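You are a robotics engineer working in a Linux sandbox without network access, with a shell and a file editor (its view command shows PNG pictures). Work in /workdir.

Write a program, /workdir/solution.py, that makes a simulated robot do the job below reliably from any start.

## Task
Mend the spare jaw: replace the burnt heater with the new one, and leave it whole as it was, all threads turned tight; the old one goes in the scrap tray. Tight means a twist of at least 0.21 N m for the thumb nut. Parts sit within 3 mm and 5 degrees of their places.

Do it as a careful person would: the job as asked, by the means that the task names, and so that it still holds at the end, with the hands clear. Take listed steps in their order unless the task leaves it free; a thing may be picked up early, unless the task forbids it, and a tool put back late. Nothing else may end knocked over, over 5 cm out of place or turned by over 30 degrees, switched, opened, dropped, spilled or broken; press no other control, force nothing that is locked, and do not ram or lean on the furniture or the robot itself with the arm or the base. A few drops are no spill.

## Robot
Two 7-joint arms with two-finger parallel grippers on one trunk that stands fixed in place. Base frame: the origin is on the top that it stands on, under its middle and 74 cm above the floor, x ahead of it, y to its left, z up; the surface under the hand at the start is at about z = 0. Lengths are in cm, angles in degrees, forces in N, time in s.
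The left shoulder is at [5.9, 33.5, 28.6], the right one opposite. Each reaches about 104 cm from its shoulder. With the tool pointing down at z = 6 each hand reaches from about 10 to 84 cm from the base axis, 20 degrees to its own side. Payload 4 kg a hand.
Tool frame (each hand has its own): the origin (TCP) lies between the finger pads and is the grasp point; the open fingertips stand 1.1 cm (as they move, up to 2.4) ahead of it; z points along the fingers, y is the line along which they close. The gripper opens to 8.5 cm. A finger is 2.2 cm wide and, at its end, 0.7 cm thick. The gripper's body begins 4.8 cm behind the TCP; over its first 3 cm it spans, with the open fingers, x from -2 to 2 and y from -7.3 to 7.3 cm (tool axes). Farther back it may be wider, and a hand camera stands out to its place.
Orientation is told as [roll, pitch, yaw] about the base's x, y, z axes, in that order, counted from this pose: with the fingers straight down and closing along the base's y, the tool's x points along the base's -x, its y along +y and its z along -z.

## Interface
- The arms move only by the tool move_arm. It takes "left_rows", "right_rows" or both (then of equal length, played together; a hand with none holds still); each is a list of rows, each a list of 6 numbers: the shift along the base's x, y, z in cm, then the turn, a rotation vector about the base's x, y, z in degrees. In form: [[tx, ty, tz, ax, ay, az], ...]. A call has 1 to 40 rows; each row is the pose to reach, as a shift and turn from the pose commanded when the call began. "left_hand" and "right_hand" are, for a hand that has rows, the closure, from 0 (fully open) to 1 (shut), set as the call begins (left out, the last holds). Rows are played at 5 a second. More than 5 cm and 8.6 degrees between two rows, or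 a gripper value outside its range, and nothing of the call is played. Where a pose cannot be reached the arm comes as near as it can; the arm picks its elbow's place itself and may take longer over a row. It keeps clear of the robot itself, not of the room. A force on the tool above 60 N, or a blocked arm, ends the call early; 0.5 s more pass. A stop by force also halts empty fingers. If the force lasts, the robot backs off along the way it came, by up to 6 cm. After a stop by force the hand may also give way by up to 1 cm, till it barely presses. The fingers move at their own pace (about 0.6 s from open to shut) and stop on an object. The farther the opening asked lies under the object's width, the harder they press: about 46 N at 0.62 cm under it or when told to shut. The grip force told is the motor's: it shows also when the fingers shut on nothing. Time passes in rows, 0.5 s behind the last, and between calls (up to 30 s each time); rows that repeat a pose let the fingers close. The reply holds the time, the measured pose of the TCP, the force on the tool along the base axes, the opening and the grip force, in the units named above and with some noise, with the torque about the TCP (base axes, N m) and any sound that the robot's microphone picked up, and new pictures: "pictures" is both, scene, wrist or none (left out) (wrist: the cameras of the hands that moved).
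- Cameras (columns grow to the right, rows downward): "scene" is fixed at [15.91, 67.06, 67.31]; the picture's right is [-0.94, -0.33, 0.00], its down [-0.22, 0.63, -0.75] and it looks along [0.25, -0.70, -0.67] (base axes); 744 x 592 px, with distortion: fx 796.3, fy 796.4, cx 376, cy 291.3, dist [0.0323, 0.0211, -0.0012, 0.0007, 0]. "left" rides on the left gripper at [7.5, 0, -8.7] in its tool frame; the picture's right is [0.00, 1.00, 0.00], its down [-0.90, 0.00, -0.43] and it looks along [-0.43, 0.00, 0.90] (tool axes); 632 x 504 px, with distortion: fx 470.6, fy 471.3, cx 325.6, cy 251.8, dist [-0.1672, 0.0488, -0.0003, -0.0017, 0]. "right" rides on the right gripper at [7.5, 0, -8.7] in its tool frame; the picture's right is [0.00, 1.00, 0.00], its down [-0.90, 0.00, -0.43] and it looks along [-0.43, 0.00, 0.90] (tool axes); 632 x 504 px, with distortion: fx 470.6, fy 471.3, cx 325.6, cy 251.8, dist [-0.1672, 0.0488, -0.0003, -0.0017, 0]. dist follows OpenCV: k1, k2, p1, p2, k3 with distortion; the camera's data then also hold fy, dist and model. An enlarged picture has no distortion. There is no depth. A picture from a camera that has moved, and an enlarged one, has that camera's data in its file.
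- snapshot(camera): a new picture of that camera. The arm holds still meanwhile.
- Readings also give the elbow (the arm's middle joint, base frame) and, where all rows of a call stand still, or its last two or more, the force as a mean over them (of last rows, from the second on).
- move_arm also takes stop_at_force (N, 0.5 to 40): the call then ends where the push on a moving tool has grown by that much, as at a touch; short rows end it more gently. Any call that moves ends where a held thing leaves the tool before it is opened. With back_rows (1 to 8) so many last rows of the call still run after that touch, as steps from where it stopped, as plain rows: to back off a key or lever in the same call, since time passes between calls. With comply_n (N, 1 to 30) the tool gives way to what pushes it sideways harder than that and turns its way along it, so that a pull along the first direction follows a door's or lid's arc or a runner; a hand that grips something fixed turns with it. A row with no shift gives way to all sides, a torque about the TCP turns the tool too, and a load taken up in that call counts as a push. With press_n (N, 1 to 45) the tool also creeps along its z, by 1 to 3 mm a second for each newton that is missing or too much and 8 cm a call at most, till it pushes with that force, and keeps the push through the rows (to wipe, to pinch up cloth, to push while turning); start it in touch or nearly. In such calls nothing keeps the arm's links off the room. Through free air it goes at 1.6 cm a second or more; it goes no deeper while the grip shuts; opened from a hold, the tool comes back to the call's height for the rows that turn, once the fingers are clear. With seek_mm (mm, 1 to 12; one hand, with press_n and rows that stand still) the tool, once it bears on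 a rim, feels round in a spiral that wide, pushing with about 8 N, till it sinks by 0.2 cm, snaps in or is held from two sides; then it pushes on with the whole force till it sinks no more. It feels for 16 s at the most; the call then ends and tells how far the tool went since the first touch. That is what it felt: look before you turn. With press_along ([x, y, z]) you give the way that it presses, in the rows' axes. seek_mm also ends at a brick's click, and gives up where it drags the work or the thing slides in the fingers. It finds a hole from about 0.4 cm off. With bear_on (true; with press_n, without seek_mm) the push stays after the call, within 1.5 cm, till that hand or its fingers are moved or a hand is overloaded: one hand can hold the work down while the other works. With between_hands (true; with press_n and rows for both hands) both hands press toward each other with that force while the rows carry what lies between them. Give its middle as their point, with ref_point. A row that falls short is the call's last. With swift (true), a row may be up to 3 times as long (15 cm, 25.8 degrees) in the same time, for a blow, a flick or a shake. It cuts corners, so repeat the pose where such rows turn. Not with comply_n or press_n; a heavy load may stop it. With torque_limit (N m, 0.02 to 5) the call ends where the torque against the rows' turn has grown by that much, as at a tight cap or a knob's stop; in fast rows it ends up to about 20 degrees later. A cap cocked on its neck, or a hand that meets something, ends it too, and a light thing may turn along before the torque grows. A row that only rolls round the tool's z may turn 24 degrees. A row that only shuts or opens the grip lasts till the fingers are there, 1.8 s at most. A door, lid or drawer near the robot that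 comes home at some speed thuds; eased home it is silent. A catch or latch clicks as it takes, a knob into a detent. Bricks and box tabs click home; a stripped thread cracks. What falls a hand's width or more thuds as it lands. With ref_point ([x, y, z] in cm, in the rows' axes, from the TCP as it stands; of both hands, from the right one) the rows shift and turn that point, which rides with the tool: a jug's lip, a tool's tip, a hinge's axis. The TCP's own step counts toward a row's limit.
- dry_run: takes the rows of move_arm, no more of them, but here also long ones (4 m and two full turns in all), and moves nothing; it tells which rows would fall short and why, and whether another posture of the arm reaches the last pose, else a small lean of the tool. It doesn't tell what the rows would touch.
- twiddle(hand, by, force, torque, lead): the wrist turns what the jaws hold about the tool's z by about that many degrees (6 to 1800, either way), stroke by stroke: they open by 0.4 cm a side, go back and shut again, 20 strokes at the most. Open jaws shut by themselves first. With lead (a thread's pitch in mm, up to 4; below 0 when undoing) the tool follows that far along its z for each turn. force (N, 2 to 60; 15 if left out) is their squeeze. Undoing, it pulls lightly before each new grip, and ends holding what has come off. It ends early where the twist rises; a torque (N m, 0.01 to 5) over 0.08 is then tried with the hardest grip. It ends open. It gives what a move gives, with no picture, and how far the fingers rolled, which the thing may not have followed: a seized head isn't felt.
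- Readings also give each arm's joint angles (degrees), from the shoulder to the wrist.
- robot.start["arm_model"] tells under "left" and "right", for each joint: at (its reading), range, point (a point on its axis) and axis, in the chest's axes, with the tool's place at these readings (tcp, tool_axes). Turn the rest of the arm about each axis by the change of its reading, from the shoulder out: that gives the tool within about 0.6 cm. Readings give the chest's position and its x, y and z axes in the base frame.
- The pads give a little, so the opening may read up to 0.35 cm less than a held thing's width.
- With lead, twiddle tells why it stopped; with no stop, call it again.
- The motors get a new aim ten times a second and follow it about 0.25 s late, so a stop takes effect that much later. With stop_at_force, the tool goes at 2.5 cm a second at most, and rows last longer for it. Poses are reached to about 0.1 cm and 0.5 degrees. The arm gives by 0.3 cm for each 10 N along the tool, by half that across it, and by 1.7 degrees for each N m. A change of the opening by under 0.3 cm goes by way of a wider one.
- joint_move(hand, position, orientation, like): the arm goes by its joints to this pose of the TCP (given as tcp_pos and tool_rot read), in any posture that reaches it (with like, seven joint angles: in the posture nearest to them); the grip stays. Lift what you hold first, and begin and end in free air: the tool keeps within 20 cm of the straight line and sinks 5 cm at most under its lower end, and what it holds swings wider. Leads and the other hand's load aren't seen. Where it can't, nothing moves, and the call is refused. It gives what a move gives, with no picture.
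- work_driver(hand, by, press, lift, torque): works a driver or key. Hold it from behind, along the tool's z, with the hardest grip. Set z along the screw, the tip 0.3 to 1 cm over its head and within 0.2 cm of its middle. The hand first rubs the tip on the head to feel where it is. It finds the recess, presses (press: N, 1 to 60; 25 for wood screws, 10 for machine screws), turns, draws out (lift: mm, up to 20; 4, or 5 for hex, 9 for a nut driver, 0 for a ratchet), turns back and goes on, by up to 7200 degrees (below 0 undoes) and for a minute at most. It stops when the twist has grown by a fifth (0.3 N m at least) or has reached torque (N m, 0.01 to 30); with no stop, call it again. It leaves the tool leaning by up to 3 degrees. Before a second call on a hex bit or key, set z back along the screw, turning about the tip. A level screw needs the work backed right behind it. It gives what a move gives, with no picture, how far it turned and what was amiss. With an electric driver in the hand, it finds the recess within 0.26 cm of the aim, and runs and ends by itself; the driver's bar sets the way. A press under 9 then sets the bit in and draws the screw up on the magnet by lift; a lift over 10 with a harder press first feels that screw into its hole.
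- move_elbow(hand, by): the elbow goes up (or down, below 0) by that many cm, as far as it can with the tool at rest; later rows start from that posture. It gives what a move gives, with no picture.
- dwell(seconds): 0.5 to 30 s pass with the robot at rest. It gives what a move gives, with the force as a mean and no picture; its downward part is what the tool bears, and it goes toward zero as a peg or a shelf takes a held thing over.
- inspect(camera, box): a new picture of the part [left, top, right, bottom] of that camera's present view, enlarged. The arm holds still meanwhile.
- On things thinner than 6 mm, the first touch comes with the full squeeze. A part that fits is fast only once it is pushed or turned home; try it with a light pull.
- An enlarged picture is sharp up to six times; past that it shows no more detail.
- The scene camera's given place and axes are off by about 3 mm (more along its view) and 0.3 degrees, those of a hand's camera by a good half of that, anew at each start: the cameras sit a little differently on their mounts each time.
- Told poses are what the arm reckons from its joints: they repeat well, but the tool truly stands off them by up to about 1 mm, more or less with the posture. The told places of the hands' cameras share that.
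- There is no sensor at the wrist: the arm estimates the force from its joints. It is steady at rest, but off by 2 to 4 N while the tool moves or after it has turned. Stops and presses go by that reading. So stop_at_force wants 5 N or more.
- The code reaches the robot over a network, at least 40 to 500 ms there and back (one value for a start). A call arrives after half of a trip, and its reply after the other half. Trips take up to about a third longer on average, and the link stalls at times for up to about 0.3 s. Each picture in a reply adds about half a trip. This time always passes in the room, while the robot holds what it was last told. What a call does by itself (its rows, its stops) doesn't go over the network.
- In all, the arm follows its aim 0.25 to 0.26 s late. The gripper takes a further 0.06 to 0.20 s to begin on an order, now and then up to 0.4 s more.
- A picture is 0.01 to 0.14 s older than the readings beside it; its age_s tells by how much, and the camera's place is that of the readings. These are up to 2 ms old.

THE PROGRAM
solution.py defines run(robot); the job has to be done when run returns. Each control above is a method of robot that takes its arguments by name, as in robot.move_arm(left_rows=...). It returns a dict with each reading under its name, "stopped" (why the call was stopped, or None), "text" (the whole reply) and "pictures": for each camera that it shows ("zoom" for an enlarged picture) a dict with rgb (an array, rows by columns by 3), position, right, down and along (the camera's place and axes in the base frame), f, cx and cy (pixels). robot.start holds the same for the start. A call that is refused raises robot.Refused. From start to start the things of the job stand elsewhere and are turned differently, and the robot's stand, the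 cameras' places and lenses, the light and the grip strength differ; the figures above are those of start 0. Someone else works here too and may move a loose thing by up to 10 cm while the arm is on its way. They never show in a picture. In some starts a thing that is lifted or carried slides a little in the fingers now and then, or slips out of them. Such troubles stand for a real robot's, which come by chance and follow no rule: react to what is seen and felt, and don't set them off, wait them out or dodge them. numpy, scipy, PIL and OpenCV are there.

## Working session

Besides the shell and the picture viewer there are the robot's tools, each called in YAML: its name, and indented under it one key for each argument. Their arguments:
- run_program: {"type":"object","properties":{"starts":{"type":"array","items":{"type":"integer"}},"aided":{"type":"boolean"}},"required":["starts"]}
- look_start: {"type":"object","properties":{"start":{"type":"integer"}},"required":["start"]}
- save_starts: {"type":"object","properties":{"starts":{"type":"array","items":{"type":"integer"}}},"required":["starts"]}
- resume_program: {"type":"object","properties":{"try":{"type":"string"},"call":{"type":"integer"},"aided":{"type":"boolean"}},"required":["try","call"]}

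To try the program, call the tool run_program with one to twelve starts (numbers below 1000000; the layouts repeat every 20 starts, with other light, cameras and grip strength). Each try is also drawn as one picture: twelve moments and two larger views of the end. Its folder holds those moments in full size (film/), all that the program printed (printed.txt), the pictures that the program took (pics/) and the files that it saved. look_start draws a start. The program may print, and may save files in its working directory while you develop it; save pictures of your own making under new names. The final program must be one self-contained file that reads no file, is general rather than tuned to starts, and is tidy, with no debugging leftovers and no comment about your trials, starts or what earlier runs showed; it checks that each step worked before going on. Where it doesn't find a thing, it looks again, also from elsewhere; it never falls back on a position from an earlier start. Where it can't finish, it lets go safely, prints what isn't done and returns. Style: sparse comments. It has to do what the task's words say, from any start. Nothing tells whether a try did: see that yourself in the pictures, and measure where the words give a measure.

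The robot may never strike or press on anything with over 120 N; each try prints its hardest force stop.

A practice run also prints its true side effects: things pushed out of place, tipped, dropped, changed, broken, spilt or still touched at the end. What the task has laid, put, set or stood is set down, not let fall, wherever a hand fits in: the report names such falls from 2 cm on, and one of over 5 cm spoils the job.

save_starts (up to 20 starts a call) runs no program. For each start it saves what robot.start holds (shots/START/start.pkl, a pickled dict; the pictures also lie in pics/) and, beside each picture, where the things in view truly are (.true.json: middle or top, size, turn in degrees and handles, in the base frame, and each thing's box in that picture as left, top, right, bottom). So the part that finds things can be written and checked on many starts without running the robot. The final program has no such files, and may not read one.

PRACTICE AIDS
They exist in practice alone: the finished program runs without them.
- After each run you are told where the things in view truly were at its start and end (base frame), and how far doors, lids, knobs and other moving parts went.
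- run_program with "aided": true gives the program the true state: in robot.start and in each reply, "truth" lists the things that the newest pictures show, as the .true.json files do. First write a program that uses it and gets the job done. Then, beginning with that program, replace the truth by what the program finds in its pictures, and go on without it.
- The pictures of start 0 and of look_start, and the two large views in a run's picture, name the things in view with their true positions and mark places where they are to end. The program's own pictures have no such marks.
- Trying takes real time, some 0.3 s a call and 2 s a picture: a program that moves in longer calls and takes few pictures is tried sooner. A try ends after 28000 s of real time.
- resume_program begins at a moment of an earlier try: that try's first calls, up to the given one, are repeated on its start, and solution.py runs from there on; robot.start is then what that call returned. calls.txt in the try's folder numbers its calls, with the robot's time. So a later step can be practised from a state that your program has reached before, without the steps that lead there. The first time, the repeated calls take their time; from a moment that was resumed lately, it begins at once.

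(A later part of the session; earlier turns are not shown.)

View /workdir/runs/022_start313/film.png

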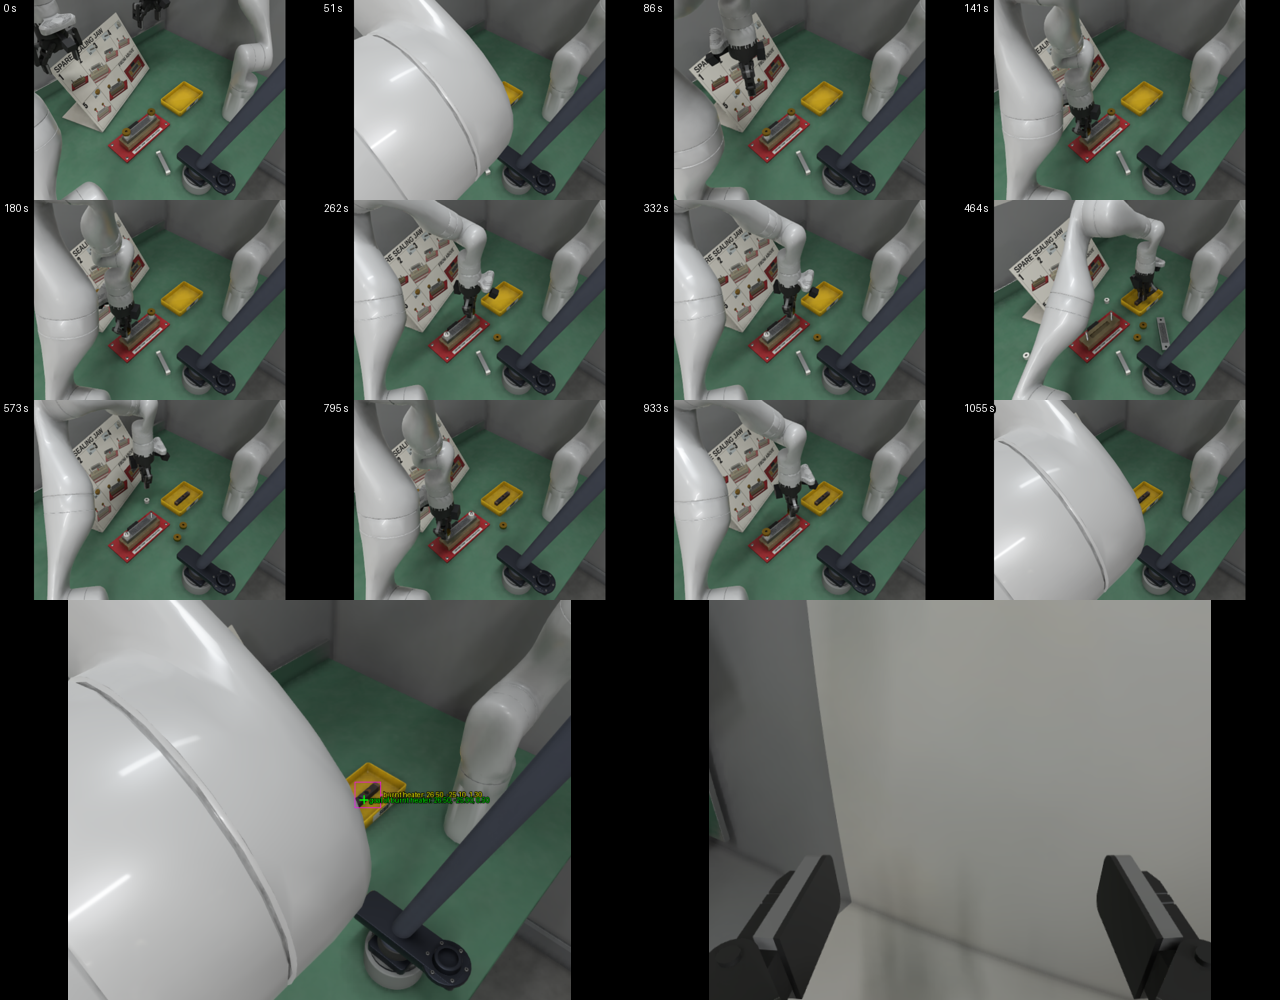

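```bash
cd /workdir; grep -nE "^>>|  = (calibrate|find_jaw|find_tray|fit_|sight|verify|approach|locate|settle)|TRUTH|^[a-z]" runs/022_start313/log.txt | sed -E 's/^([0-9]+):/\1 /' | cut -c1-230 | head -190
```

```text
5 #5 snap scene TRUTH ('new he', [12.2, 3.1, 0.8], 156.0, 0)
9   = approach 6 8.60 -> Plan(right 6.0 [54.0, 20.0, 0.0, 68.0, 0.0, 92.0, 36.0] [33.0, 5.0, 38.0, 270.0, 0.0]) 
10 #9 snap right TRUTH ('crimp ', [26.5, 0.0, 5.0], -90.0, 0) ('spacer', [26.5, -6.2, 6.6], -90.0, 0) ('thumb ', [26.5, 6.2, 8.2], -90.0, 0) ('thumb ', [26.5, -6.2, 8.2], -90.0, 0)
13   = approach 8 8.60 -> Plan(right 2.2 None [33.0, 5.0, 38.0, 180.0, 0.0]) 
14 #12 snap right TRUTH ('spacer', [26.5, 6.2, 6.6], -90.0, 0)
17   = approach 8 8.60 -> Plan(right 6.9 None [33.0, 5.0, 38.0, 90.0, 0.0]) 
22   = approach 8 8.60 -> Plan(right 6.4 None [33.0, 5.0, 38.0, 360.0, 0.0]) 
24   = find_jaw 5 -> [26.71, -0.02, 269.89] (9.7s)
25   = find_tray 5 -> [26.5, -25.1, 90.0] (3.4s)
27   = sight new heater<lost None> (35.00 0.00) 50.00 -> False (1.4s)
29   = fit_part new heater [12.0, 3.0, 155.0] 0.80 -> ([12.09, 2.93, 155.77] 0.98) 
30   = sight new heater<on the bench [12.09, 2.93, 0.8, 155.77, 0.0]> (35.00 0.00) 50.00 -> True (1.8s)
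53   = approach 26 8.60 -> Plan(left 8.1 [55.0, 8.0, 0.0, 85.0, 0.0, 88.0, 118.0] [21.7, -0.6, 23.8, 7.1, 0.0]) 
54 #24 snap left TRUTH ('scrap ', [26.5, -25.0, 1.5], -90.0, 0)
57   = approach 29 8.60 -> Plan(left 1.2 None [23.3, -6.4, 29.3, 62.1, 0.0]) 
61   = approach 19 8.60 -> Plan(left 3.1 None [29.9, -1.7, 20.0, 152.1, 0.0]) 
68   = approach 27 8.60 -> Plan(left 7.3 [47.0, 7.0, 0.0, 86.0, 0.0, 87.0, -104.0] [30.7, 6.1, 29.3, 237.1, 0.0]) 
70   = find_jaw 1 [26.71, -0.02] 12.00 -> [26.57, -0.2, 270.04] (1.8s)
71   = find_jaw 1 [26.71, -0.02] 12.00 -> [26.78, -0.03, 270.06] (2.2s)
72   = find_jaw 1 [26.71, -0.02] 12.00 -> [26.56, 0.32, 269.64] (1.7s)
73   = find_jaw 1 [26.71, -0.02] 12.00 -> [26.23, 0.2, 270.05] (2.2s)
74   = calibrate 4 [26.56, 0.08, 269.89] -> ([26.49, 0.06, 270.13] [0.12, -0.09, -0.14, 0.13, -0.26, 0.02] 0.94) (0.8s)
75 >> bring thumb nut<on the jaw [26.48, 6.26, 8.2, 270.13, 0.0]> on the bench
76 >> pick thumb nut<on the jaw [26.48, 6.26, 8.2, 270.13, 0.0]> on the bench
82   = approach 24 4.20 -> Plan(left 17.5 None [26.5, 6.3, 12.4, 30.1, 0.0]) 
83 >> close_on thumb nut<on the jaw [26.48, 6.26, 8.2, 30.13, 0.0]> [26.48, 6.26, 9.95, 30.13, 0.0]
87 >> unscrew thumb nut<on the jaw [26.48, 6.26, 8.2, 30.13, 0.0]>
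120   = approach 26 -> Plan(left 11.1 None [15.0, -8.0, 2.6, 150.1, 0.0]) 
121 >> set_down thumb nut<in the hand [26.48, 6.26, 8.2, 30.13, 0.0]> on the bench [15.0, -8.0, 2.55, 150.13, 0.0]
122 #73 snap left TRUTH ('thumb ', [15.1, -8.1, 10.7], -13.0, 0)
123   = fit_held thumb nut [15.06, -7.98, 10.58] -> ([-0.01, -0.01, -0.01, -0.68, -0.0] 0.92) 
128 #78 snap left TRUTH ('thumb ', [15.1, -8.0, 0.8], -13.0, 0)
130   = fit_part thumb nut [15.23, -8.07, 0.0] 0.80 -> ([15.1, -7.97, -0.0] 1.00) 
131   = sight thumb nut<on the bench [15.1, -7.97, 0.8, 150.13, 0.0]> [15.0, -8.0] 12.00 -> True 
132 >> bring thumb nut<on the jaw [26.51, -6.14, 8.2, 270.13, 0.0]> on the bench
133 >> pick thumb nut<on the jaw [26.51, -6.14, 8.2, 270.13, 0.0]> on the bench
138   = approach 29 4.20 -> Plan(left 15.1 None [26.5, -6.1, 12.4, 30.1, 0.0]) 
139 >> close_on thumb nut<on the jaw [26.51, -6.14, 8.2, 30.13, 0.0]> [26.51, -6.14, 9.95, 30.13, 0.0]
144 >> unscrew thumb nut<on the jaw [26.51, -6.14, 8.2, 30.13, 0.0]>
176   = approach 28 -> Plan(left 10.5 None [17.0, -14.0, 2.6, 150.1, 0.0]) 
177 >> set_down thumb nut<in the hand [26.51, -6.14, 8.2, 30.13, 0.0]> on the bench [17.0, -14.0, 2.55, 150.13, 0.0]
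178 #114 snap left TRUTH ('thumb ', [17.0, -14.1, 10.6], -10.0, 0)
179   = fit_held thumb nut [17.01, -13.98, 10.62] -> ([-0.0, -0.01, -0.1, -0.3, -0.0] 0.91) 
185 #120 snap left TRUTH ('thumb ', [17.0, -14.0, 0.8], -10.0, 0)
187   = fit_part thumb nut [17.13, -13.97, 0.0] 0.80 -> ([17.07, -13.94, 0.0] 1.00) 
188   = sight thumb nut<on the bench [17.07, -13.94, 0.8, 150.13, 0.0]> [17.0, -14.0] 12.00 -> True 
189 >> bring spacer sleeve<on the jaw [26.48, 6.26, 6.6, 270.13, 0.0]> on the bench
190 >> pick spacer sleeve<on the jaw [26.48, 6.26, 6.6, 270.13, 0.0]> on the bench
195   = approach 23 3.60 -> Plan(left 14.2 None [26.5, 6.3, 12.4, 90.1, 0.0]) 
196 >> close_on spacer sleeve<on the jaw [26.48, 6.26, 6.6, 90.13, 0.0]> [26.48, 6.26, 8.6, 90.13, 0.0]
204   = approach 21 -> Plan(left 12.1 None [39.0, 24.0, 2.8, 90.1, 0.0]) 
205 >> set_down spacer sleeve<in the hand [26.48, 6.26, 6.6, 90.13, 0.0]> on the bench [39.0, 24.0, 2.8, 90.13, 0.0]
206 #129 snap left TRUTH ('spacer', [39.1, 24.0, 10.4], -90.0, 0)
207   = fit_held spacer sleeve [39.09, 24.01, 10.37] -> ([0.02, -0.01, -0.05, -1.09, 0.0] 0.82) 
212 #134 snap left TRUTH ('spacer', [39.1, 24.0, 0.8], -90.0, 0)
214   = fit_part spacer sleeve [39.05, 23.85, 0.0] 0.80 -> ([39.04, 23.97, -0.0] 1.00) 
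215   = sight spacer sleeve<on the bench [39.04, 23.97, 0.8, 90.13, 0.0]> [39.0, 24.0] 12.00 -> True 
216 >> bring spacer sleeve<on the jaw [26.51, -6.14, 6.6, 270.13, 0.0]> on the bench
217 >> pick spacer sleeve<on the jaw [26.51, -6.14, 6.6, 270.13, 0.0]> on the bench
222   = approach 21 3.60 -> Plan(left 16.8 None [26.5, -6.1, 12.4, 60.1, 0.0]) 
223 >> close_on spacer sleeve<on the jaw [26.51, -6.14, 6.6, 60.13, 0.0]> [26.51, -6.14, 8.6, 60.13, 0.0]
232   = approach 23 -> Plan(left 9.7 None [37.0, -14.0, 2.8, 30.1, 0.0]) 
233 >> set_down spacer sleeve<in the hand [26.51, -6.14, 6.6, 60.13, 0.0]> on the bench [37.0, -14.0, 2.8, 30.13, 0.0]
234 #144 snap left TRUTH ('spacer', [37.0, -14.0, 10.3], -120.0, 0)
235   = fit_held spacer sleeve [37.0, -13.98, 10.32] -> ([-0.03, 0.01, -0.03, 0.19, -0.0] 0.85) 
240 #149 snap left TRUTH ('spacer', [37.1, -14.1, 0.8], -120.0, 0)
242   = fit_part spacer sleeve [36.85, -14.15, 0.0] 0.80 -> ([37.01, -14.09, -0.0] 0.97) 
243   = sight spacer sleeve<on the bench [37.01, -14.09, 0.8, 30.13, 0.0]> [37.0, -14.0] 12.00 -> True 
244 >> bring crimp bar<on the jaw [26.49, 0.06, 4.9, 270.13, 0.0]> on the bench
245 >> pick crimp bar<on the jaw [26.49, 0.06, 4.9, 270.13, 0.0]> on the bench
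250   = approach 22 4.40 -> Plan(left 20.4 None [26.5, 0.1, 11.0, 90.1, 0.0]) 
251 >> close_on crimp bar<on the jaw [26.49, 0.06, 4.9, 90.13, 0.0]> [26.49, 0.06, 6.6, 90.13, 0.0]
261   = approach 24 -> Plan(left 18.5 None [9.0, -16.0, 2.6, 135.1, 0.0]) 
262 >> set_down crimp bar<in the hand [26.49, 0.06, 4.9, 90.13, 0.0]> on the bench [9.0, -16.0, 2.6, 135.13, 0.0]
263 #160 snap left TRUTH ('crimp ', [9.0, -16.1, 10.8], -45.0, 1)
264   = fit_held crimp bar [9.02, -16.05, 10.68] -> ([0.02, -0.0, 0.03, 0.11, -0.06] 0.84) 
270 #166 snap left TRUTH ('crimp ', [9.0, -16.0, 1.0], -45.0, 0)
272   = fit_part crimp bar [9.0, -16.0, 135.0] 0.90 -> ([9.07, -15.98, 134.8] 1.00) 
273   = sight crimp bar<on the bench [9.07, -15.98, 0.9, 134.8, 0.0]> [9.0, -16.0] 12.00 -> True 
274 >> bring burnt heater<on the jaw [26.49, 0.06, 4.3, 270.13, 0.0]> in the scrap tray
275 >> pick burnt heater<on the jaw [26.49, 0.06, 4.3, 270.13, 0.0]> in the scrap tray
280   = approach 32 3.00 -> Plan(left 3.7 None [26.5, 0.1, 10.8, 90.1, 0.0]) 
281 >> close_on burnt heater<on the jaw [26.49, 0.06, 4.3, 90.13, 0.0]> [26.49, 0.06, 6.45, 90.13, 0.0]
290   = approach 32 -> Plan(left 1.8 None [26.5, -25.1, 3.4, 90.0, 0.0]) 
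291 >> set_down burnt heater<in the hand [26.49, 0.06, 4.3, 90.13, 0.0]> in the scrap tray [26.5, -25.1, 3.45, 90.0, 0.0]
292 #178 snap left TRUTH ('burnt ', [26.6, -25.1, 10.2], -90.0, 0)
293   = fit_held burnt heater [26.59, -25.1, 10.21] -> ([0.01, -0.01, -0.06, -1.57, 0.62] 0.71) 
301   = approach 23 8.60 -> Plan(left 1.3 None [29.6, -28.2, 21.9, 135.0, 0.0]) 
302 #186 snap left TRUTH ('burnt ', [26.5, -25.1, 1.3], -90.0, 0)
303   = find_tray 1 [26.5, -25.1] 15.00 -> [26.6, -25.0, 90.0] 
304   = fit_part burnt heater [26.5, -25.1, 90.0] 1.30 1.00 -> ([26.49, -25.14, 90.35] 0.97) 
305 >> bring new heater<on the bench [12.09, 2.93, 0.8, 155.77, 0.0]> on the jaw
306 >> pick new heater<on the bench [12.09, 2.93, 0.8, 155.77, 0.0]> on the jaw
308   = approach () 3.00 -> None 
313   = approach 101 3.00 -> Plan(left 27.2 None [12.3, 2.8, 7.1, 155.8, -12.0]) 
316   = fit_part new heater [12.49, 3.13, 155.0] 0.80 -> ([12.19, 3.22, 155.81] 0.86) 
317   = sight new heater<on the bench [12.19, 3.22, 0.8, 155.81, 0.0]> [12.09, 2.93] 12.00 -> True 
321   = fit_part new heater [12.59, 3.02, 155.0] 0.80 -> ([12.29, 3.16, 155.98] 0.69) 
322   = sight new heater<on the bench [12.29, 3.16, 0.8, 155.98, 0.0]> [12.19, 3.22] 12.00 -> True 
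324 >> close_on new heater<on the bench [12.29, 3.16, 0.8, 155.98, 0.0]> [12.5, 3.07, 2.73, 155.98, -12.0]
331   = approach () -> None 
335   = approach 22 -> Plan(left 12.2 None [33.2, 18.0, 2.7, 180.1, -12.0]) 
336 >> set_down new heater<in the hand [12.29, 3.16, 0.8, 155.98, 0.0]> on the bench [33.22, 18.0, 2.73, 180.13, -12.0]
337 #201 snap left TRUTH ('new he', [33.0, 18.1, 10.5], 180.0, 0)
338   = fit_held new heater [33.07, 18.13, 10.41] -> ([0.08, -0.05, 0.08, 0.47, -0.17] 0.88) 
343 #206 snap left TRUTH ('new he', [33.2, 18.0, 0.8], 180.0, 0)
345   = fit_part new heater [33.4, 18.0, 0.0] 0.80 -> ([33.12, 18.03, -0.32] 0.94) 
346   = sight new heater<on the bench [33.12, 18.03, 0.8, 179.68, 0.0]> [33.0, 18.0] 12.00 -> True 
347 >> pick new heater<on the bench [33.12, 18.03, 0.8, 179.68, 0.0]> on the jaw
351   = approach 14 3.00 -> Plan(left 11.9 None [33.1, 18.0, 7.3, 179.7, 0.0]) 
354   = fit_part new heater [33.32, 18.03, 0.0] 0.80 -> ([33.16, 18.04, -0.29] 0.97) 
355   = sight new heater<on the bench [33.16, 18.04, 0.8, 179.71, 0.0]> [33.12, 18.03] 12.00 -> True 
359   = fit_part new heater [33.16, 18.04, 0.0] 0.80 -> ([33.18, 18.02, -0.13] 0.86) 
360   = sight new heater<on the bench [33.18, 18.02, 0.8, 179.87, 0.0]> [33.16, 18.04] 12.00 -> True 
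362 >> close_on new heater<on the bench [33.18, 18.02, 0.8, 179.87, 0.0]> [33.18, 18.02, 2.9, 179.87, 0.0]
369   = approach 2 -> Plan(left 7.9 None [26.5, 0.1, 6.4, 270.1, 0.0]) 
370 >> fit new heater<in the hand [33.18, 18.02, 0.8, 179.87, 0.0]> [26.49, 0.06, 4.3, 270.13, 0.0]
371 #219 snap left TRUTH ('new he', [26.5, 0.0, 10.2], -90.0, 0)
372   = fit_held new heater [26.44, 0.04, 10.23] -> ([0.04, -0.03, -0.03, 0.84, 0.25] 0.88) 
378 #225 snap left TRUTH ('new he', [26.5, 0.0, 4.3], -90.0, 0)
379   = fit_held new heater [26.49, 0.06, 4.3] -> ([0.02, 0.0, 0.01, 0.23, 0.13] 0.84) 
381   = verify_seat new heater<on the jaw [26.49, 0.06, 4.3, 270.13, 0.0]> -> True 
382 >> bring crimp bar<on the bench [9.07, -15.98, 0.9, 134.8, 0.0]> on the jaw
383 >> pick crimp bar<on the bench [9.07, -15.98, 0.9, 134.8, 0.0]> on the jaw
387   = approach 6 4.40 -> Plan(left 6.1 None [9.1, -16.0, 7.0, 134.8, 0.0]) 
390   = fit_part crimp bar [9.07, -15.98, 135.0] 0.90 -> ([9.08, -15.98, 134.81] 1.00) (0.5s)
391   = sight crimp bar<on the bench [9.08, -15.98, 0.9, 134.81, 0.0]> [9.07, -15.98] 12.00 -> True (0.9s)
395   = fit_part crimp bar [9.08, -15.98, 135.0] 0.90 -> ([9.08, -15.98, 134.79] 1.00) 
396   = sight crimp bar<on the bench [9.08, -15.98, 0.9, 134.79, 0.0]> [9.08, -15.98] 12.00 -> True (0.6s)
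397 >> close_on crimp bar<on the bench [9.08, -15.98, 0.9, 134.79, 0.0]> [9.08, -15.98, 2.6, 134.79, 0.0]
404   = approach 1 -> Plan(left 2.9 None [26.5, 0.1, 6.6, 90.1, 0.0]) 
405 >> fit crimp bar<in the hand [9.08, -15.98, 0.9, 134.79, 0.0]> [26.49, 0.06, 4.9, 90.13, 0.0]
406 #238 snap left TRUTH ('crimp ', [26.6, 0.1, 10.7], -90.0, 0)
407   = fit_held crimp bar [26.56, 0.14, 10.66] -> ([-0.03, -0.01, 0.02, -0.13, 0.12] 0.94) 
414   = fit_held crimp bar [26.49, 0.06, 4.9] -> ([-0.08, -0.03, 0.05, -0.01, -0.04] 0.87) 
416   = verify_seat crimp bar<on the jaw [26.49, 0.06, 4.9, 90.13, 0.0]> -> True 
417 >> bring spacer sleeve<on the bench [39.04, 23.97, 0.8, 90.13, 0.0]> on the jaw
418 >> pick spacer sleeve<on the bench [39.04, 23.97, 0.8, 90.13, 0.0]> on the jaw
422   = approach 18 3.60 -> Plan(left 7.0 None [39.0, 24.0, 7.2, 90.1, 0.0]) 
425   = fit_part spacer sleeve [39.09, 23.82, 0.0] 0.80 -> ([39.07, 23.97, -0.0] 1.00) 
426   = sight spacer sleeve<on the bench [39.07, 23.97, 0.8, 90.13, 0.0]> [39.04, 23.97] 12.00 -> True 
430   = fit_part spacer sleeve [39.12, 23.72, 0.0] 0.80 -> ([39.06, 23.97, 0.0] 0.87) 
431   = sight spacer sleeve<on the bench [39.06, 23.97, 0.8, 90.13, 0.0]> [39.07, 23.97] 12.00 -> True 
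433 >> close_on spacer sleeve<on the bench [39.06, 23.97, 0.8, 90.13, 0.0]> [39.06, 23.97, 2.8, 90.13, 0.0]
442   = approach 12 -> Plan(left 2.4 None [26.5, 6.3, 8.6, 90.1, 0.0]) 
443 >> fit spacer sleeve<in the hand [39.06, 23.97, 0.8, 90.13, 0.0]> [26.48, 6.26, 6.6, 90.13, 0.0]
444 #260 snap left TRUTH ('spacer', [26.4, 6.2, 10.4], -90.0, 0)
445   = fit_held spacer sleeve [26.43, 6.18, 10.39] -> ([0.02, -0.01, -0.06, -0.36, -0.0] 0.86) 
451 #266 snap left TRUTH ('spacer', [26.5, 6.3, 6.6], -90.0, 0)
452   = fit_held spacer sleeve [26.48, 6.26, 6.6] -> ([-0.06, -0.01, 0.17, 0.18, -0.0] 0.78) 
454   = verify_seat spacer sleeve<on the jaw [26.48, 6.26, 6.6, 90.13, 0.0]> -> True 
455 >> bring spacer sleeve<on the bench [37.01, -14.09, 0.8, 30.13, 0.0]> on the jaw
456 >> pick spacer sleeve<on the bench [37.01, -14.09, 0.8, 30.13, 0.0]> on the jaw
460   = approach 32 3.60 -> Plan(left 4.7 None [37.0, -14.1, 7.2, 60.1, 0.0]) 
463   = fit_part spacer sleeve [36.96, -14.24, 0.0] 0.80 -> ([37.03, -14.1, 0.0] 0.99) 
464   = sight spacer sleeve<on the bench [37.03, -14.1, 0.8, 60.13, 0.0]> [37.01, -14.09] 12.00 -> True 
468   = fit_part spacer sleeve [36.88, -14.35, 0.0] 0.80 -> ([37.03, -14.07, -0.0] 0.88) 
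469   = sight spacer sleeve<on the bench [37.03, -14.07, 0.8, 60.13, 0.0]> [37.03, -14.1] 12.00 -> True 
471 >> close_on spacer sleeve<on the bench [37.03, -14.07, 0.8, 60.13, 0.0]> [37.03, -14.07, 2.8, 60.13, 0.0]
478   = approach 12 -> Plan(left 2.3 None [26.5, -6.1, 8.6, 120.1, 0.0]) 
479 >> fit spacer sleeve<in the hand [37.03, -14.07, 0.8, 60.13, 0.0]> [26.51, -6.14, 6.6, 120.13, 0.0]
480 #280 snap left TRUTH ('spacer', [26.5, -6.2, 10.4], -60.0, 0)
481   = fit_held spacer sleeve [26.52, -6.17, 10.39] -> ([0.07, -0.02, 0.0, -0.99, -0.0] 0.97) 
487 #286 snap left TRUTH ('spacer', [26.6, -6.3, 6.6], -60.0, 0)
488   = fit_held spacer sleeve [26.51, -6.14, 6.6] -> ([-0.2, -0.01, 0.13, 0.49, 0.0] 0.84) 
490   = verify_seat spacer sleeve<on the jaw [26.51, -6.14, 6.6, 120.13, 0.0]> -> True 
491 >> bring thumb nut<on the bench [15.1, -7.97, 0.8, 150.13, 0.0]> on the jaw
492 >> pick thumb nut<on the bench [15.1, -7.97, 0.8, 150.13, 0.0]> on the jaw
496   = approach 32 4.20 -> Plan(left 8.3 None [15.1, -8.0, 7.0, 150.1, 0.0]) 
499   = fit_part thumb nut [15.23, -8.04, 0.0] 0.80 -> ([15.1, -7.97, 0.0] 1.00) 
500   = sight thumb nut<on the bench [15.1, -7.97, 0.8, 150.13, 0.0]> [15.1, -7.97] 12.00 -> True 
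504   = fit_part thumb nut [15.23, -8.04, 0.0] 0.80 -> ([15.1, -7.99, 0.0] 1.00) 
505   = sight thumb nut<on the bench [15.1, -7.99, 0.8, 150.13, 0.0]> [15.1, -7.97] 12.00 -> True 
507 >> close_on thumb nut<on the bench [15.1, -7.99, 0.8, 150.13, 0.0]> [15.1, -7.99, 2.55, 150.13, 0.0]
514   = approach 8 -> Plan(left 6.9 None [26.5, 6.3, 10.0, 210.1, 0.0]) 
515 >> fit thumb nut<in the hand [15.1, -7.99, 0.8, 150.13, 0.0]> [26.48, 6.26, 8.2, 210.13, 0.0]
516 #300 snap left TRUTH ('thumb ', [26.6, 6.3, 10.6], 47.0, 1)
517   = fit_held thumb nut [26.53, 6.3, 10.61] -> ([-0.06, 0.0, 0.05, 0.06, 0.0] 0.76) 
526 >> tighten thumb nut<in the hand [15.1, -7.99, 0.8, 150.13, 0.0]> [26.48, 6.26, 8.2, 210.13, 0.0]
578 #359 snap left TRUTH ('thumb ', [26.5, 6.2, 8.2], 23.0, 0)
579   = fit_held thumb nut [26.48, 6.26, 8.2] -> ([-0.01, 0.02, -0.02, -0.27, 0.0] 0.99) 
581   = verify_seat thumb nut<on the jaw [26.48, 6.26, 8.2, 210.13, 0.0]> -> True 
582 >> bring thumb nut<on the bench [17.07, -13.94, 0.8, 150.13, 0.0]> on the jaw
583 >> pick thumb nut<on the bench [17.07, -13.94, 0.8, 150.13, 0.0]> on the jaw
587   = approach 32 4.20 -> Plan(left 8.1 None [17.1, -13.9, 7.0, 180.1, 0.0]) 
590   = fit_part thumb nut [17.2, -13.91, 0.0] 0.80 -> ([17.04, -13.91, -0.0] 1.00) 
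591   = sight thumb nut<on the bench [17.04, -13.91, 0.8, 180.13, 0.0]> [17.07, -13.94] 12.00 -> True 
595   = fit_part thumb nut [17.27, -13.88, 0.0] 0.80 -> ([17.06, -13.89, -0.0] 1.00) 
596   = sight thumb nut<on the bench [17.06, -13.89, 0.8, 180.13, 0.0]> [17.04, -13.91] 12.00 -> True 
597 >> close_on thumb nut<on the bench [17.06, -13.89, 0.8, 180.13, 0.0]> [17.06, -13.89, 2.55, 180.13, 0.0]
```

run_program:
  starts: [301,315,604,606,607,609,610,611,612,614,617,618]
  aided: true

```text
start 301: the program ran to its end; ended at 1185 s after 507 calls; force stops 0; side effects: none; picture: runs/023_start301/film.png
truly, at the start (base frame, cm): new heater middle [18.2, 18.8, 0.8], turned 85.0 degrees; crimp bar middle [26.5, 5.0, 5.0], turned -90.0 degrees; spacer sleeve middle [26.5, 11.2, 6.6], turned -90.0 degrees; spacer sleeve middle [26.5, -1.2, 6.6], turned -90.0 degrees; thumb nut middle [26.5, 11.2, 8.2], turned -90.0 degrees; thumb nut middle [26.5, -1.2, 8.2], turned -90.0 degrees; scrap top [26.5, -20.0, 0.5], turned -90.0 degrees; leaflet middle [47.9, 14.5, 13.3], turned -104.0 degrees; scrap tray middle [26.5, -20.0, 1.5], turned -90.0 degrees
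truly, at the end (base frame, cm): crimp bar middle [26.5, 5.1, 5.0], turned -90.0 degrees; spacer sleeve middle [26.5, 11.3, 6.6], turned -78.0 degrees; spacer sleeve middle [26.5, -1.2, 6.6], turned -60.0 degrees; thumb nut middle [26.5, 11.2, 8.2], turned -30.0 degrees; thumb nut middle [26.5, -1.2, 8.2], turned 23.0 degrees; burnt heater middle [26.5, -18.3, 1.3], turned -90.0 degrees; scrap top [26.5, -20.0, 0.5], turned -90.0 degrees
The jaw is mended. | CPU 98 | ['new heater: the fingers did not close on it', 'spacer sleeve: it left the fingers']

start 315: the program ran to its end; ended at 1118 s after 422 calls; force stops 0; side effects: none; picture: runs/023_start315/film.png
truly, at the start (base frame, cm): new heater middle [13.2, 4.4, 0.8], turned 118.0 degrees; crimp bar middle [26.5, 0.0, 5.0], turned -90.0 degrees; spacer sleeve middle [26.5, 6.2, 6.6], turned -90.0 degrees; spacer sleeve middle [26.5, -6.2, 6.6], turned -90.0 degrees; thumb nut middle [26.5, 6.2, 8.2], turned -90.0 degrees; thumb nut middle [26.5, -6.2, 8.2], turned -90.0 degrees; scrap top [26.5, -25.0, 0.5], turned -90.0 degrees; leaflet middle [48.1, 6.1, 13.3], turned -75.0 degrees; scrap tray middle [26.5, -25.0, 1.5], turned -90.0 degrees
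truly, at the end (base frame, cm): crimp bar middle [26.5, -0.1, 5.0], turned -90.0 degrees; spacer sleeve middle [26.5, 6.1, 6.6], turned -150.0 degrees; spacer sleeve middle [26.5, -6.3, 6.6], turned -30.0 degrees; thumb nut middle [26.5, 6.2, 8.2], turned 3.0 degrees; thumb nut middle [26.5, -6.2, 8.2], turned 25.0 degrees; burnt heater middle [26.1, -25.2, 1.3], turned -90.0 degrees; scrap top [26.5, -25.0, 0.5], turned -90.0 degrees
The jaw is mended. | CPU 38 | []

start 604: the program ran to its end; ended at 1037 s after 462 calls; force stops 0; side effects: none; picture: runs/023_start604/film.png
truly, at the start (base frame, cm): new heater middle [45.1, 5.6, 0.8], turned -19.0 degrees; crimp bar middle [55.0, -3.5, 5.0], turned 0.0 degrees; spacer sleeve middle [48.8, -3.5, 6.6], turned 0.0 degrees; spacer sleeve middle [61.2, -3.5, 6.6], turned 0.0 degrees; thumb nut middle [48.8, -3.5, 8.2], turned 0.0 degrees; thumb nut middle [61.2, -3.5, 8.2], turned 0.0 degrees; scrap top [80.0, -3.5, 0.5], turned 0.0 degrees; leaflet middle [68.4, 21.3, 13.3], turned -2.0 degrees
truly, at the end (base frame, cm): new heater middle [55.0, -3.5, 4.3], turned 0.0 degrees; crimp bar middle [55.0, -3.4, 5.0], turned 0.0 degrees; spacer sleeve middle [48.8, -3.4, 6.6], turned -60.0 degrees; spacer sleeve middle [61.3, -3.5, 6.6], turned 30.0 degrees; thumb nut middle [48.8, -3.5, 8.2], turned 140.0 degrees; thumb nut middle [61.2, -3.5, 8.2], turned 51.0 degrees; scrap top [80.0, -3.5, 0.5], turned 0.0 degrees
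The jaw is mended. | CPU 36 | ['burnt heater: something is in the way where it was to be set', 'burnt heater: something is in the way where it was to be set', 'burnt heater: something is in the way where it was to be set', 'burnt heater: something is in the way where it was to be set']

start 606: the program ran to its end; ended at 962 s after 396 calls; force stops 0; side effects: none; picture: runs/023_start606/film.png
truly, at the start (base frame, cm): new heater middle [33.3, 22.7, 0.8], turned -70.0 degrees; crimp bar middle [26.5, 5.0, 5.0], turned -90.0 degrees; spacer sleeve middle [26.5, 11.2, 6.6], turned -90.0 degrees; spacer sleeve middle [26.5, -1.2, 6.6], turned -90.0 degrees; thumb nut middle [26.5, 11.2, 8.2], turned -90.0 degrees; thumb nut middle [26.5, -1.2, 8.2], turned -90.0 degrees; scrap top [26.5, -20.0, 0.5], turned -90.0 degrees; leaflet middle [56.2, 10.9, 13.3], turned -97.0 degrees; scrap tray middle [26.5, -20.0, 1.5], turned -90.0 degrees
truly, at the end (base frame, cm): new heater middle [26.5, 5.0, 4.3], turned -90.0 degrees; crimp bar middle [26.5, 5.0, 5.0], turned -90.0 degrees; spacer sleeve middle [26.5, 11.3, 6.6], turned -89.0 degrees; spacer sleeve middle [26.5, -1.2, 6.6], turned -90.0 degrees; thumb nut middle [26.5, 11.2, 8.2], turned 16.0 degrees; thumb nut middle [26.5, -1.2, 8.2], turned 26.0 degrees; burnt heater middle [26.5, -18.0, 1.3], turned -90.0 degrees; scrap top [26.5, -20.0, 0.5], turned -90.0 degrees
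The jaw is mended. | CPU 38 | []

start 607: the program ran to its end; ended at 1170 s after 472 calls; force stops 0; side effects: none; picture: runs/023_start607/film.png
truly, at the start (base frame, cm): new heater middle [24.2, 20.2, 0.8], turned 47.0 degrees; crimp bar middle [31.5, -5.0, 5.0], turned -90.0 degrees; spacer sleeve middle [31.5, 1.2, 6.6], turned -90.0 degrees; spacer sleeve middle [31.5, -11.2, 6.6], turned -90.0 degrees; thumb nut middle [31.5, 1.2, 8.2], turned -90.0 degrees; thumb nut middle [31.5, -11.2, 8.2], turned -90.0 degrees; scrap top [31.5, -30.0, 0.5], turned -90.0 degrees; leaflet middle [54.4, 7.8, 13.3], turned -92.0 degrees; scrap tray middle [31.5, -30.0, 1.5], turned -90.0 degrees
truly, at the end (base frame, cm): new heater middle [31.5, -5.0, 4.3], turned 90.0 degrees; crimp bar middle [31.5, -4.9, 5.0], turned -90.0 degrees; spacer sleeve middle [31.6, 1.2, 6.6], turned -150.0 degrees; spacer sleeve middle [31.6, -11.2, 6.6], turned -90.0 degrees; thumb nut middle [31.5, 1.2, 8.2], turned 32.0 degrees; thumb nut middle [31.5, -11.2, 8.2], turned 1.0 degrees; burnt heater middle [31.8, -29.5, 1.3], turned -90.0 degrees; scrap top [31.5, -30.0, 0.5], turned -90.0 degrees
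The jaw is mended. | CPU 33 | []

start 609: the program ran to its end; ended at 1001 s after 404 calls; force stops 0; side effects: none; picture: runs/023_start609/film.png
truly, at the start (base frame, cm): new heater middle [28.3, 24.1, 0.8], turned -2.0 degrees; crimp bar middle [31.5, 0.0, 5.0], turned -90.0 degrees; spacer sleeve middle [31.5, 6.2, 6.6], turned -90.0 degrees; spacer sleeve middle [31.5, -6.2, 6.6], turned -90.0 degrees; thumb nut middle [31.5, 6.2, 8.2], turned -90.0 degrees; thumb nut middle [31.5, -6.2, 8.2], turned -90.0 degrees; scrap top [31.5, -25.0, 0.5], turned -90.0 degrees; leaflet middle [55.8, -4.9, 13.3], turned -84.0 degrees; scrap tray middle [31.5, -25.0, 1.5], turned -90.0 degrees
truly, at the end (base frame, cm): new heater middle [31.5, 0.0, 4.3], turned 90.0 degrees; crimp bar middle [31.5, 0.0, 5.0], turned -90.0 degrees; spacer sleeve middle [31.6, 6.2, 6.6], turned -90.0 degrees; spacer sleeve middle [31.5, -6.2, 6.6], turned -120.0 degrees; thumb nut middle [31.5, 6.2, 8.2], turned -88.0 degrees; thumb nut middle [31.5, -6.2, 8.2], turned -105.0 degrees; burnt heater middle [31.4, -24.8, 1.3], turned -90.0 degrees; scrap top [31.5, -25.0, 0.5], turned -90.0 degrees
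The jaw is mended. | CPU 32 | []

start 610: the program ran to its end; ended at 1022 s after 411 calls; force stops 0; side effects: none; picture: runs/023_start610/film.png
truly, at the start (base frame, cm): new heater middle [14.5, 24.7, 0.8], turned 93.0 degrees; crimp bar middle [26.5, 10.0, 5.0], turned -90.0 degrees; spacer sleeve middle [26.5, 16.2, 6.6], turned -90.0 degrees; spacer sleeve middle [26.5, 3.8, 6.6], turned -90.0 degrees; thumb nut middle [26.5, 16.2, 8.2], turned -90.0 degrees; thumb nut middle [26.5, 3.8, 8.2], turned -90.0 degrees; scrap top [26.5, -15.0, 0.5], turned -90.0 degrees; leaflet middle [53.8, -0.1, 13.3], turned -87.0 degrees; scrap tray middle [26.5, -15.0, 1.5], turned -90.0 degrees
truly, at the end (base frame, cm): crimp bar middle [26.5, 10.0, 5.0], turned -90.0 degrees; spacer sleeve middle [26.5, 16.2, 6.6], turned -151.0 degrees; spacer sleeve middle [26.4, 3.8, 6.6], turned -60.0 degrees; thumb nut middle [26.5, 16.2, 8.2], turned -32.0 degrees; thumb nut middle [26.5, 3.8, 8.2], turned 23.0 degrees; burnt heater middle [26.5, -13.1, 1.3], turned -90.0 degrees; scrap top [26.5, -15.0, 0.5], turned -90.0 degrees
The jaw is mended. | CPU 36 | []

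start 611: the program ran to its end; ended at 1161 s after 454 calls; force stops 0; side effects: none; picture: runs/023_start611/film.png
truly, at the start (base frame, cm): crimp bar middle [26.5, 5.0, 5.0], turned -90.0 degrees; spacer sleeve middle [26.5, 11.2, 6.6], turned -90.0 degrees; spacer sleeve middle [26.5, -1.2, 6.6], turned -90.0 degrees; thumb nut middle [26.5, 11.2, 8.2], turned -90.0 degrees; thumb nut middle [26.5, -1.2, 8.2], turned -90.0 degrees; scrap top [26.5, -20.0, 0.5], turned -90.0 degrees; leaflet middle [52.3, 8.0, 13.3], turned -99.0 degrees; scrap tray middle [26.5, -20.0, 1.5], turned -90.0 degrees
truly, at the end (base frame, cm): crimp bar middle [26.5, 5.1, 5.0], turned -90.0 degrees; spacer sleeve middle [26.5, 11.2, 6.6], turned -90.0 degrees; spacer sleeve middle [26.5, -1.2, 6.6], turned -90.0 degrees; thumb nut middle [26.5, 11.2, 8.2], turned 27.0 degrees; thumb nut middle [26.5, -1.2, 8.2], turned 30.0 degrees; burnt heater middle [26.9, -17.6, 1.3], turned -90.0 degrees; scrap top [26.5, -20.0, 0.5], turned -90.0 degrees
The jaw is mended. | CPU 35 | []

start 612: the program ran to its end; ended at 1097 s after 443 calls; force stops 0; side effects: none; picture: runs/023_start612/film.png
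truly, at the start (base frame, cm): new heater middle [23.8, 24.6, 0.8], turned -90.0 degrees; crimp bar middle [26.5, 5.0, 5.0], turned -90.0 degrees; spacer sleeve middle [26.5, 11.2, 6.6], turned -90.0 degrees; spacer sleeve middle [26.5, -1.2, 6.6], turned -90.0 degrees; thumb nut middle [26.5, 11.2, 8.2], turned -90.0 degrees; thumb nut middle [26.5, -1.2, 8.2], turned -90.0 degrees; scrap top [26.5, -20.0, 0.5], turned -90.0 degrees; leaflet middle [57.0, 9.2, 13.3], turned -83.0 degrees; scrap tray middle [26.5, -20.0, 1.5], turned -90.0 degrees
truly, at the end (base frame, cm): crimp bar middle [26.5, 5.1, 5.0], turned -90.0 degrees; spacer sleeve middle [26.5, 11.3, 6.6], turned -90.0 degrees; thumb nut middle [26.5, 11.2, 8.2], turned 34.0 degrees; burnt heater middle [26.5, -17.6, 1.3], turned -90.0 degrees; scrap top [26.5, -20.0, 0.5], turned -90.0 degrees
The jaw is mended. | CPU 34 | []

start 614: the program ran to its end; ended at 1005 s after 437 calls; force stops 0; side effects: none; picture: runs/023_start614/film.png
truly, at the start (base frame, cm): new heater middle [31.2, 4.6, 0.8], turned 96.0 degrees; crimp bar middle [55.0, -3.5, 5.0], turned 0.0 degrees; spacer sleeve middle [48.8, -3.5, 6.6], turned 0.0 degrees; spacer sleeve middle [61.2, -3.5, 6.6], turned 0.0 degrees; thumb nut middle [48.8, -3.5, 8.2], turned 0.0 degrees; thumb nut middle [61.2, -3.5, 8.2], turned 0.0 degrees; scrap top [80.0, -3.5, 0.5], turned 0.0 degrees; leaflet middle [67.1, 24.0, 13.3], turned -14.0 degrees
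truly, at the end (base frame, cm): new heater middle [55.0, -3.5, 4.3], turned 0.0 degrees; crimp bar middle [55.1, -3.4, 5.0], turned 0.0 degrees; spacer sleeve middle [48.8, -3.4, 6.6], turned 0.0 degrees; spacer sleeve middle [61.2, -3.4, 6.6], turned -60.0 degrees; thumb nut middle [48.8, -3.5, 8.2], turned 152.0 degrees; thumb nut middle [61.2, -3.5, 8.2], turned 57.0 degrees; burnt heater middle [76.8, -3.4, 1.3], turned -4.0 degrees; scrap top [79.7, -3.5, 0.5], turned 0.0 degrees
The jaw is mended. | CPU 32 | ['burnt heater: something is in the way where it was to be set', 'burnt heater: something is in the way where it was to be set', 'burnt heater: something is in the way where it was to be set', 'burnt heater: something is in the way where it was to be set']

start 617: the program ran to its end; ended at 1095 s after 484 calls; force stops 0; side effects: none; picture: runs/023_start617/film.png
truly, at the start (base frame, cm): new heater middle [20.7, 22.9, 0.8], turned 26.0 degrees; crimp bar middle [21.5, -10.0, 5.0], turned -90.0 degrees; spacer sleeve middle [21.5, -3.8, 6.6], turned -90.0 degrees; spacer sleeve middle [21.5, -16.2, 6.6], turned -90.0 degrees; thumb nut middle [21.5, -3.8, 8.2], turned -90.0 degrees; thumb nut middle [21.5, -16.2, 8.2], turned -90.0 degrees; leaflet middle [47.5, -19.3, 13.3], turned -109.0 degrees; scrap tray middle [21.5, -35.0, 1.5], turned -90.0 degrees
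truly, at the end (base frame, cm): crimp bar middle [21.5, -10.1, 5.0], turned -90.0 degrees; spacer sleeve middle [21.4, -3.8, 6.6], turned -90.0 degrees; spacer sleeve middle [21.4, -16.3, 6.6], turned -90.0 degrees; thumb nut middle [21.5, -3.8, 8.2], turned -124.0 degrees; thumb nut middle [21.5, -16.2, 8.2], turned 22.0 degrees; burnt heater middle [22.5, -35.2, 1.3], turned -90.0 degrees
The jaw is mended. | CPU 54 | ['thumb nut: it is no longer in the fingers']

start 618: the program ran to its end; ended at 972 s after 436 calls; force stops 0; side effects: none; picture: runs/023_start618/film.png
truly, at the start (base frame, cm): new heater middle [21.9, 27.0, 0.8], turned -29.0 degrees; crimp bar middle [26.5, -5.0, 5.0], turned -90.0 degrees; spacer sleeve middle [26.5, 1.2, 6.6], turned -90.0 degrees; spacer sleeve middle [26.5, -11.2, 6.6], turned -90.0 degrees; thumb nut middle [26.5, 1.2, 8.2], turned -90.0 degrees; thumb nut middle [26.5, -11.2, 8.2], turned -90.0 degrees; scrap top [26.5, -30.0, 0.5], turned -90.0 degrees; leaflet middle [48.4, 0.1, 13.3], turned -89.0 degrees; scrap tray middle [26.5, -30.0, 1.5], turned -90.0 degrees
truly, at the end (base frame, cm): crimp bar middle [26.6, -5.0, 5.0], turned -90.0 degrees; spacer sleeve middle [26.6, 1.2, 6.6], turned -93.0 degrees; spacer sleeve middle [26.6, -11.3, 6.6], turned -90.0 degrees; thumb nut middle [26.5, -11.2, 8.2], turned 25.0 degrees; burnt heater middle [26.6, -29.5, 1.3], turned -90.0 degrees; scrap top [26.5, -30.0, 0.5], turned -90.0 degrees
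The jaw is mended. | CPU 38 | []
```

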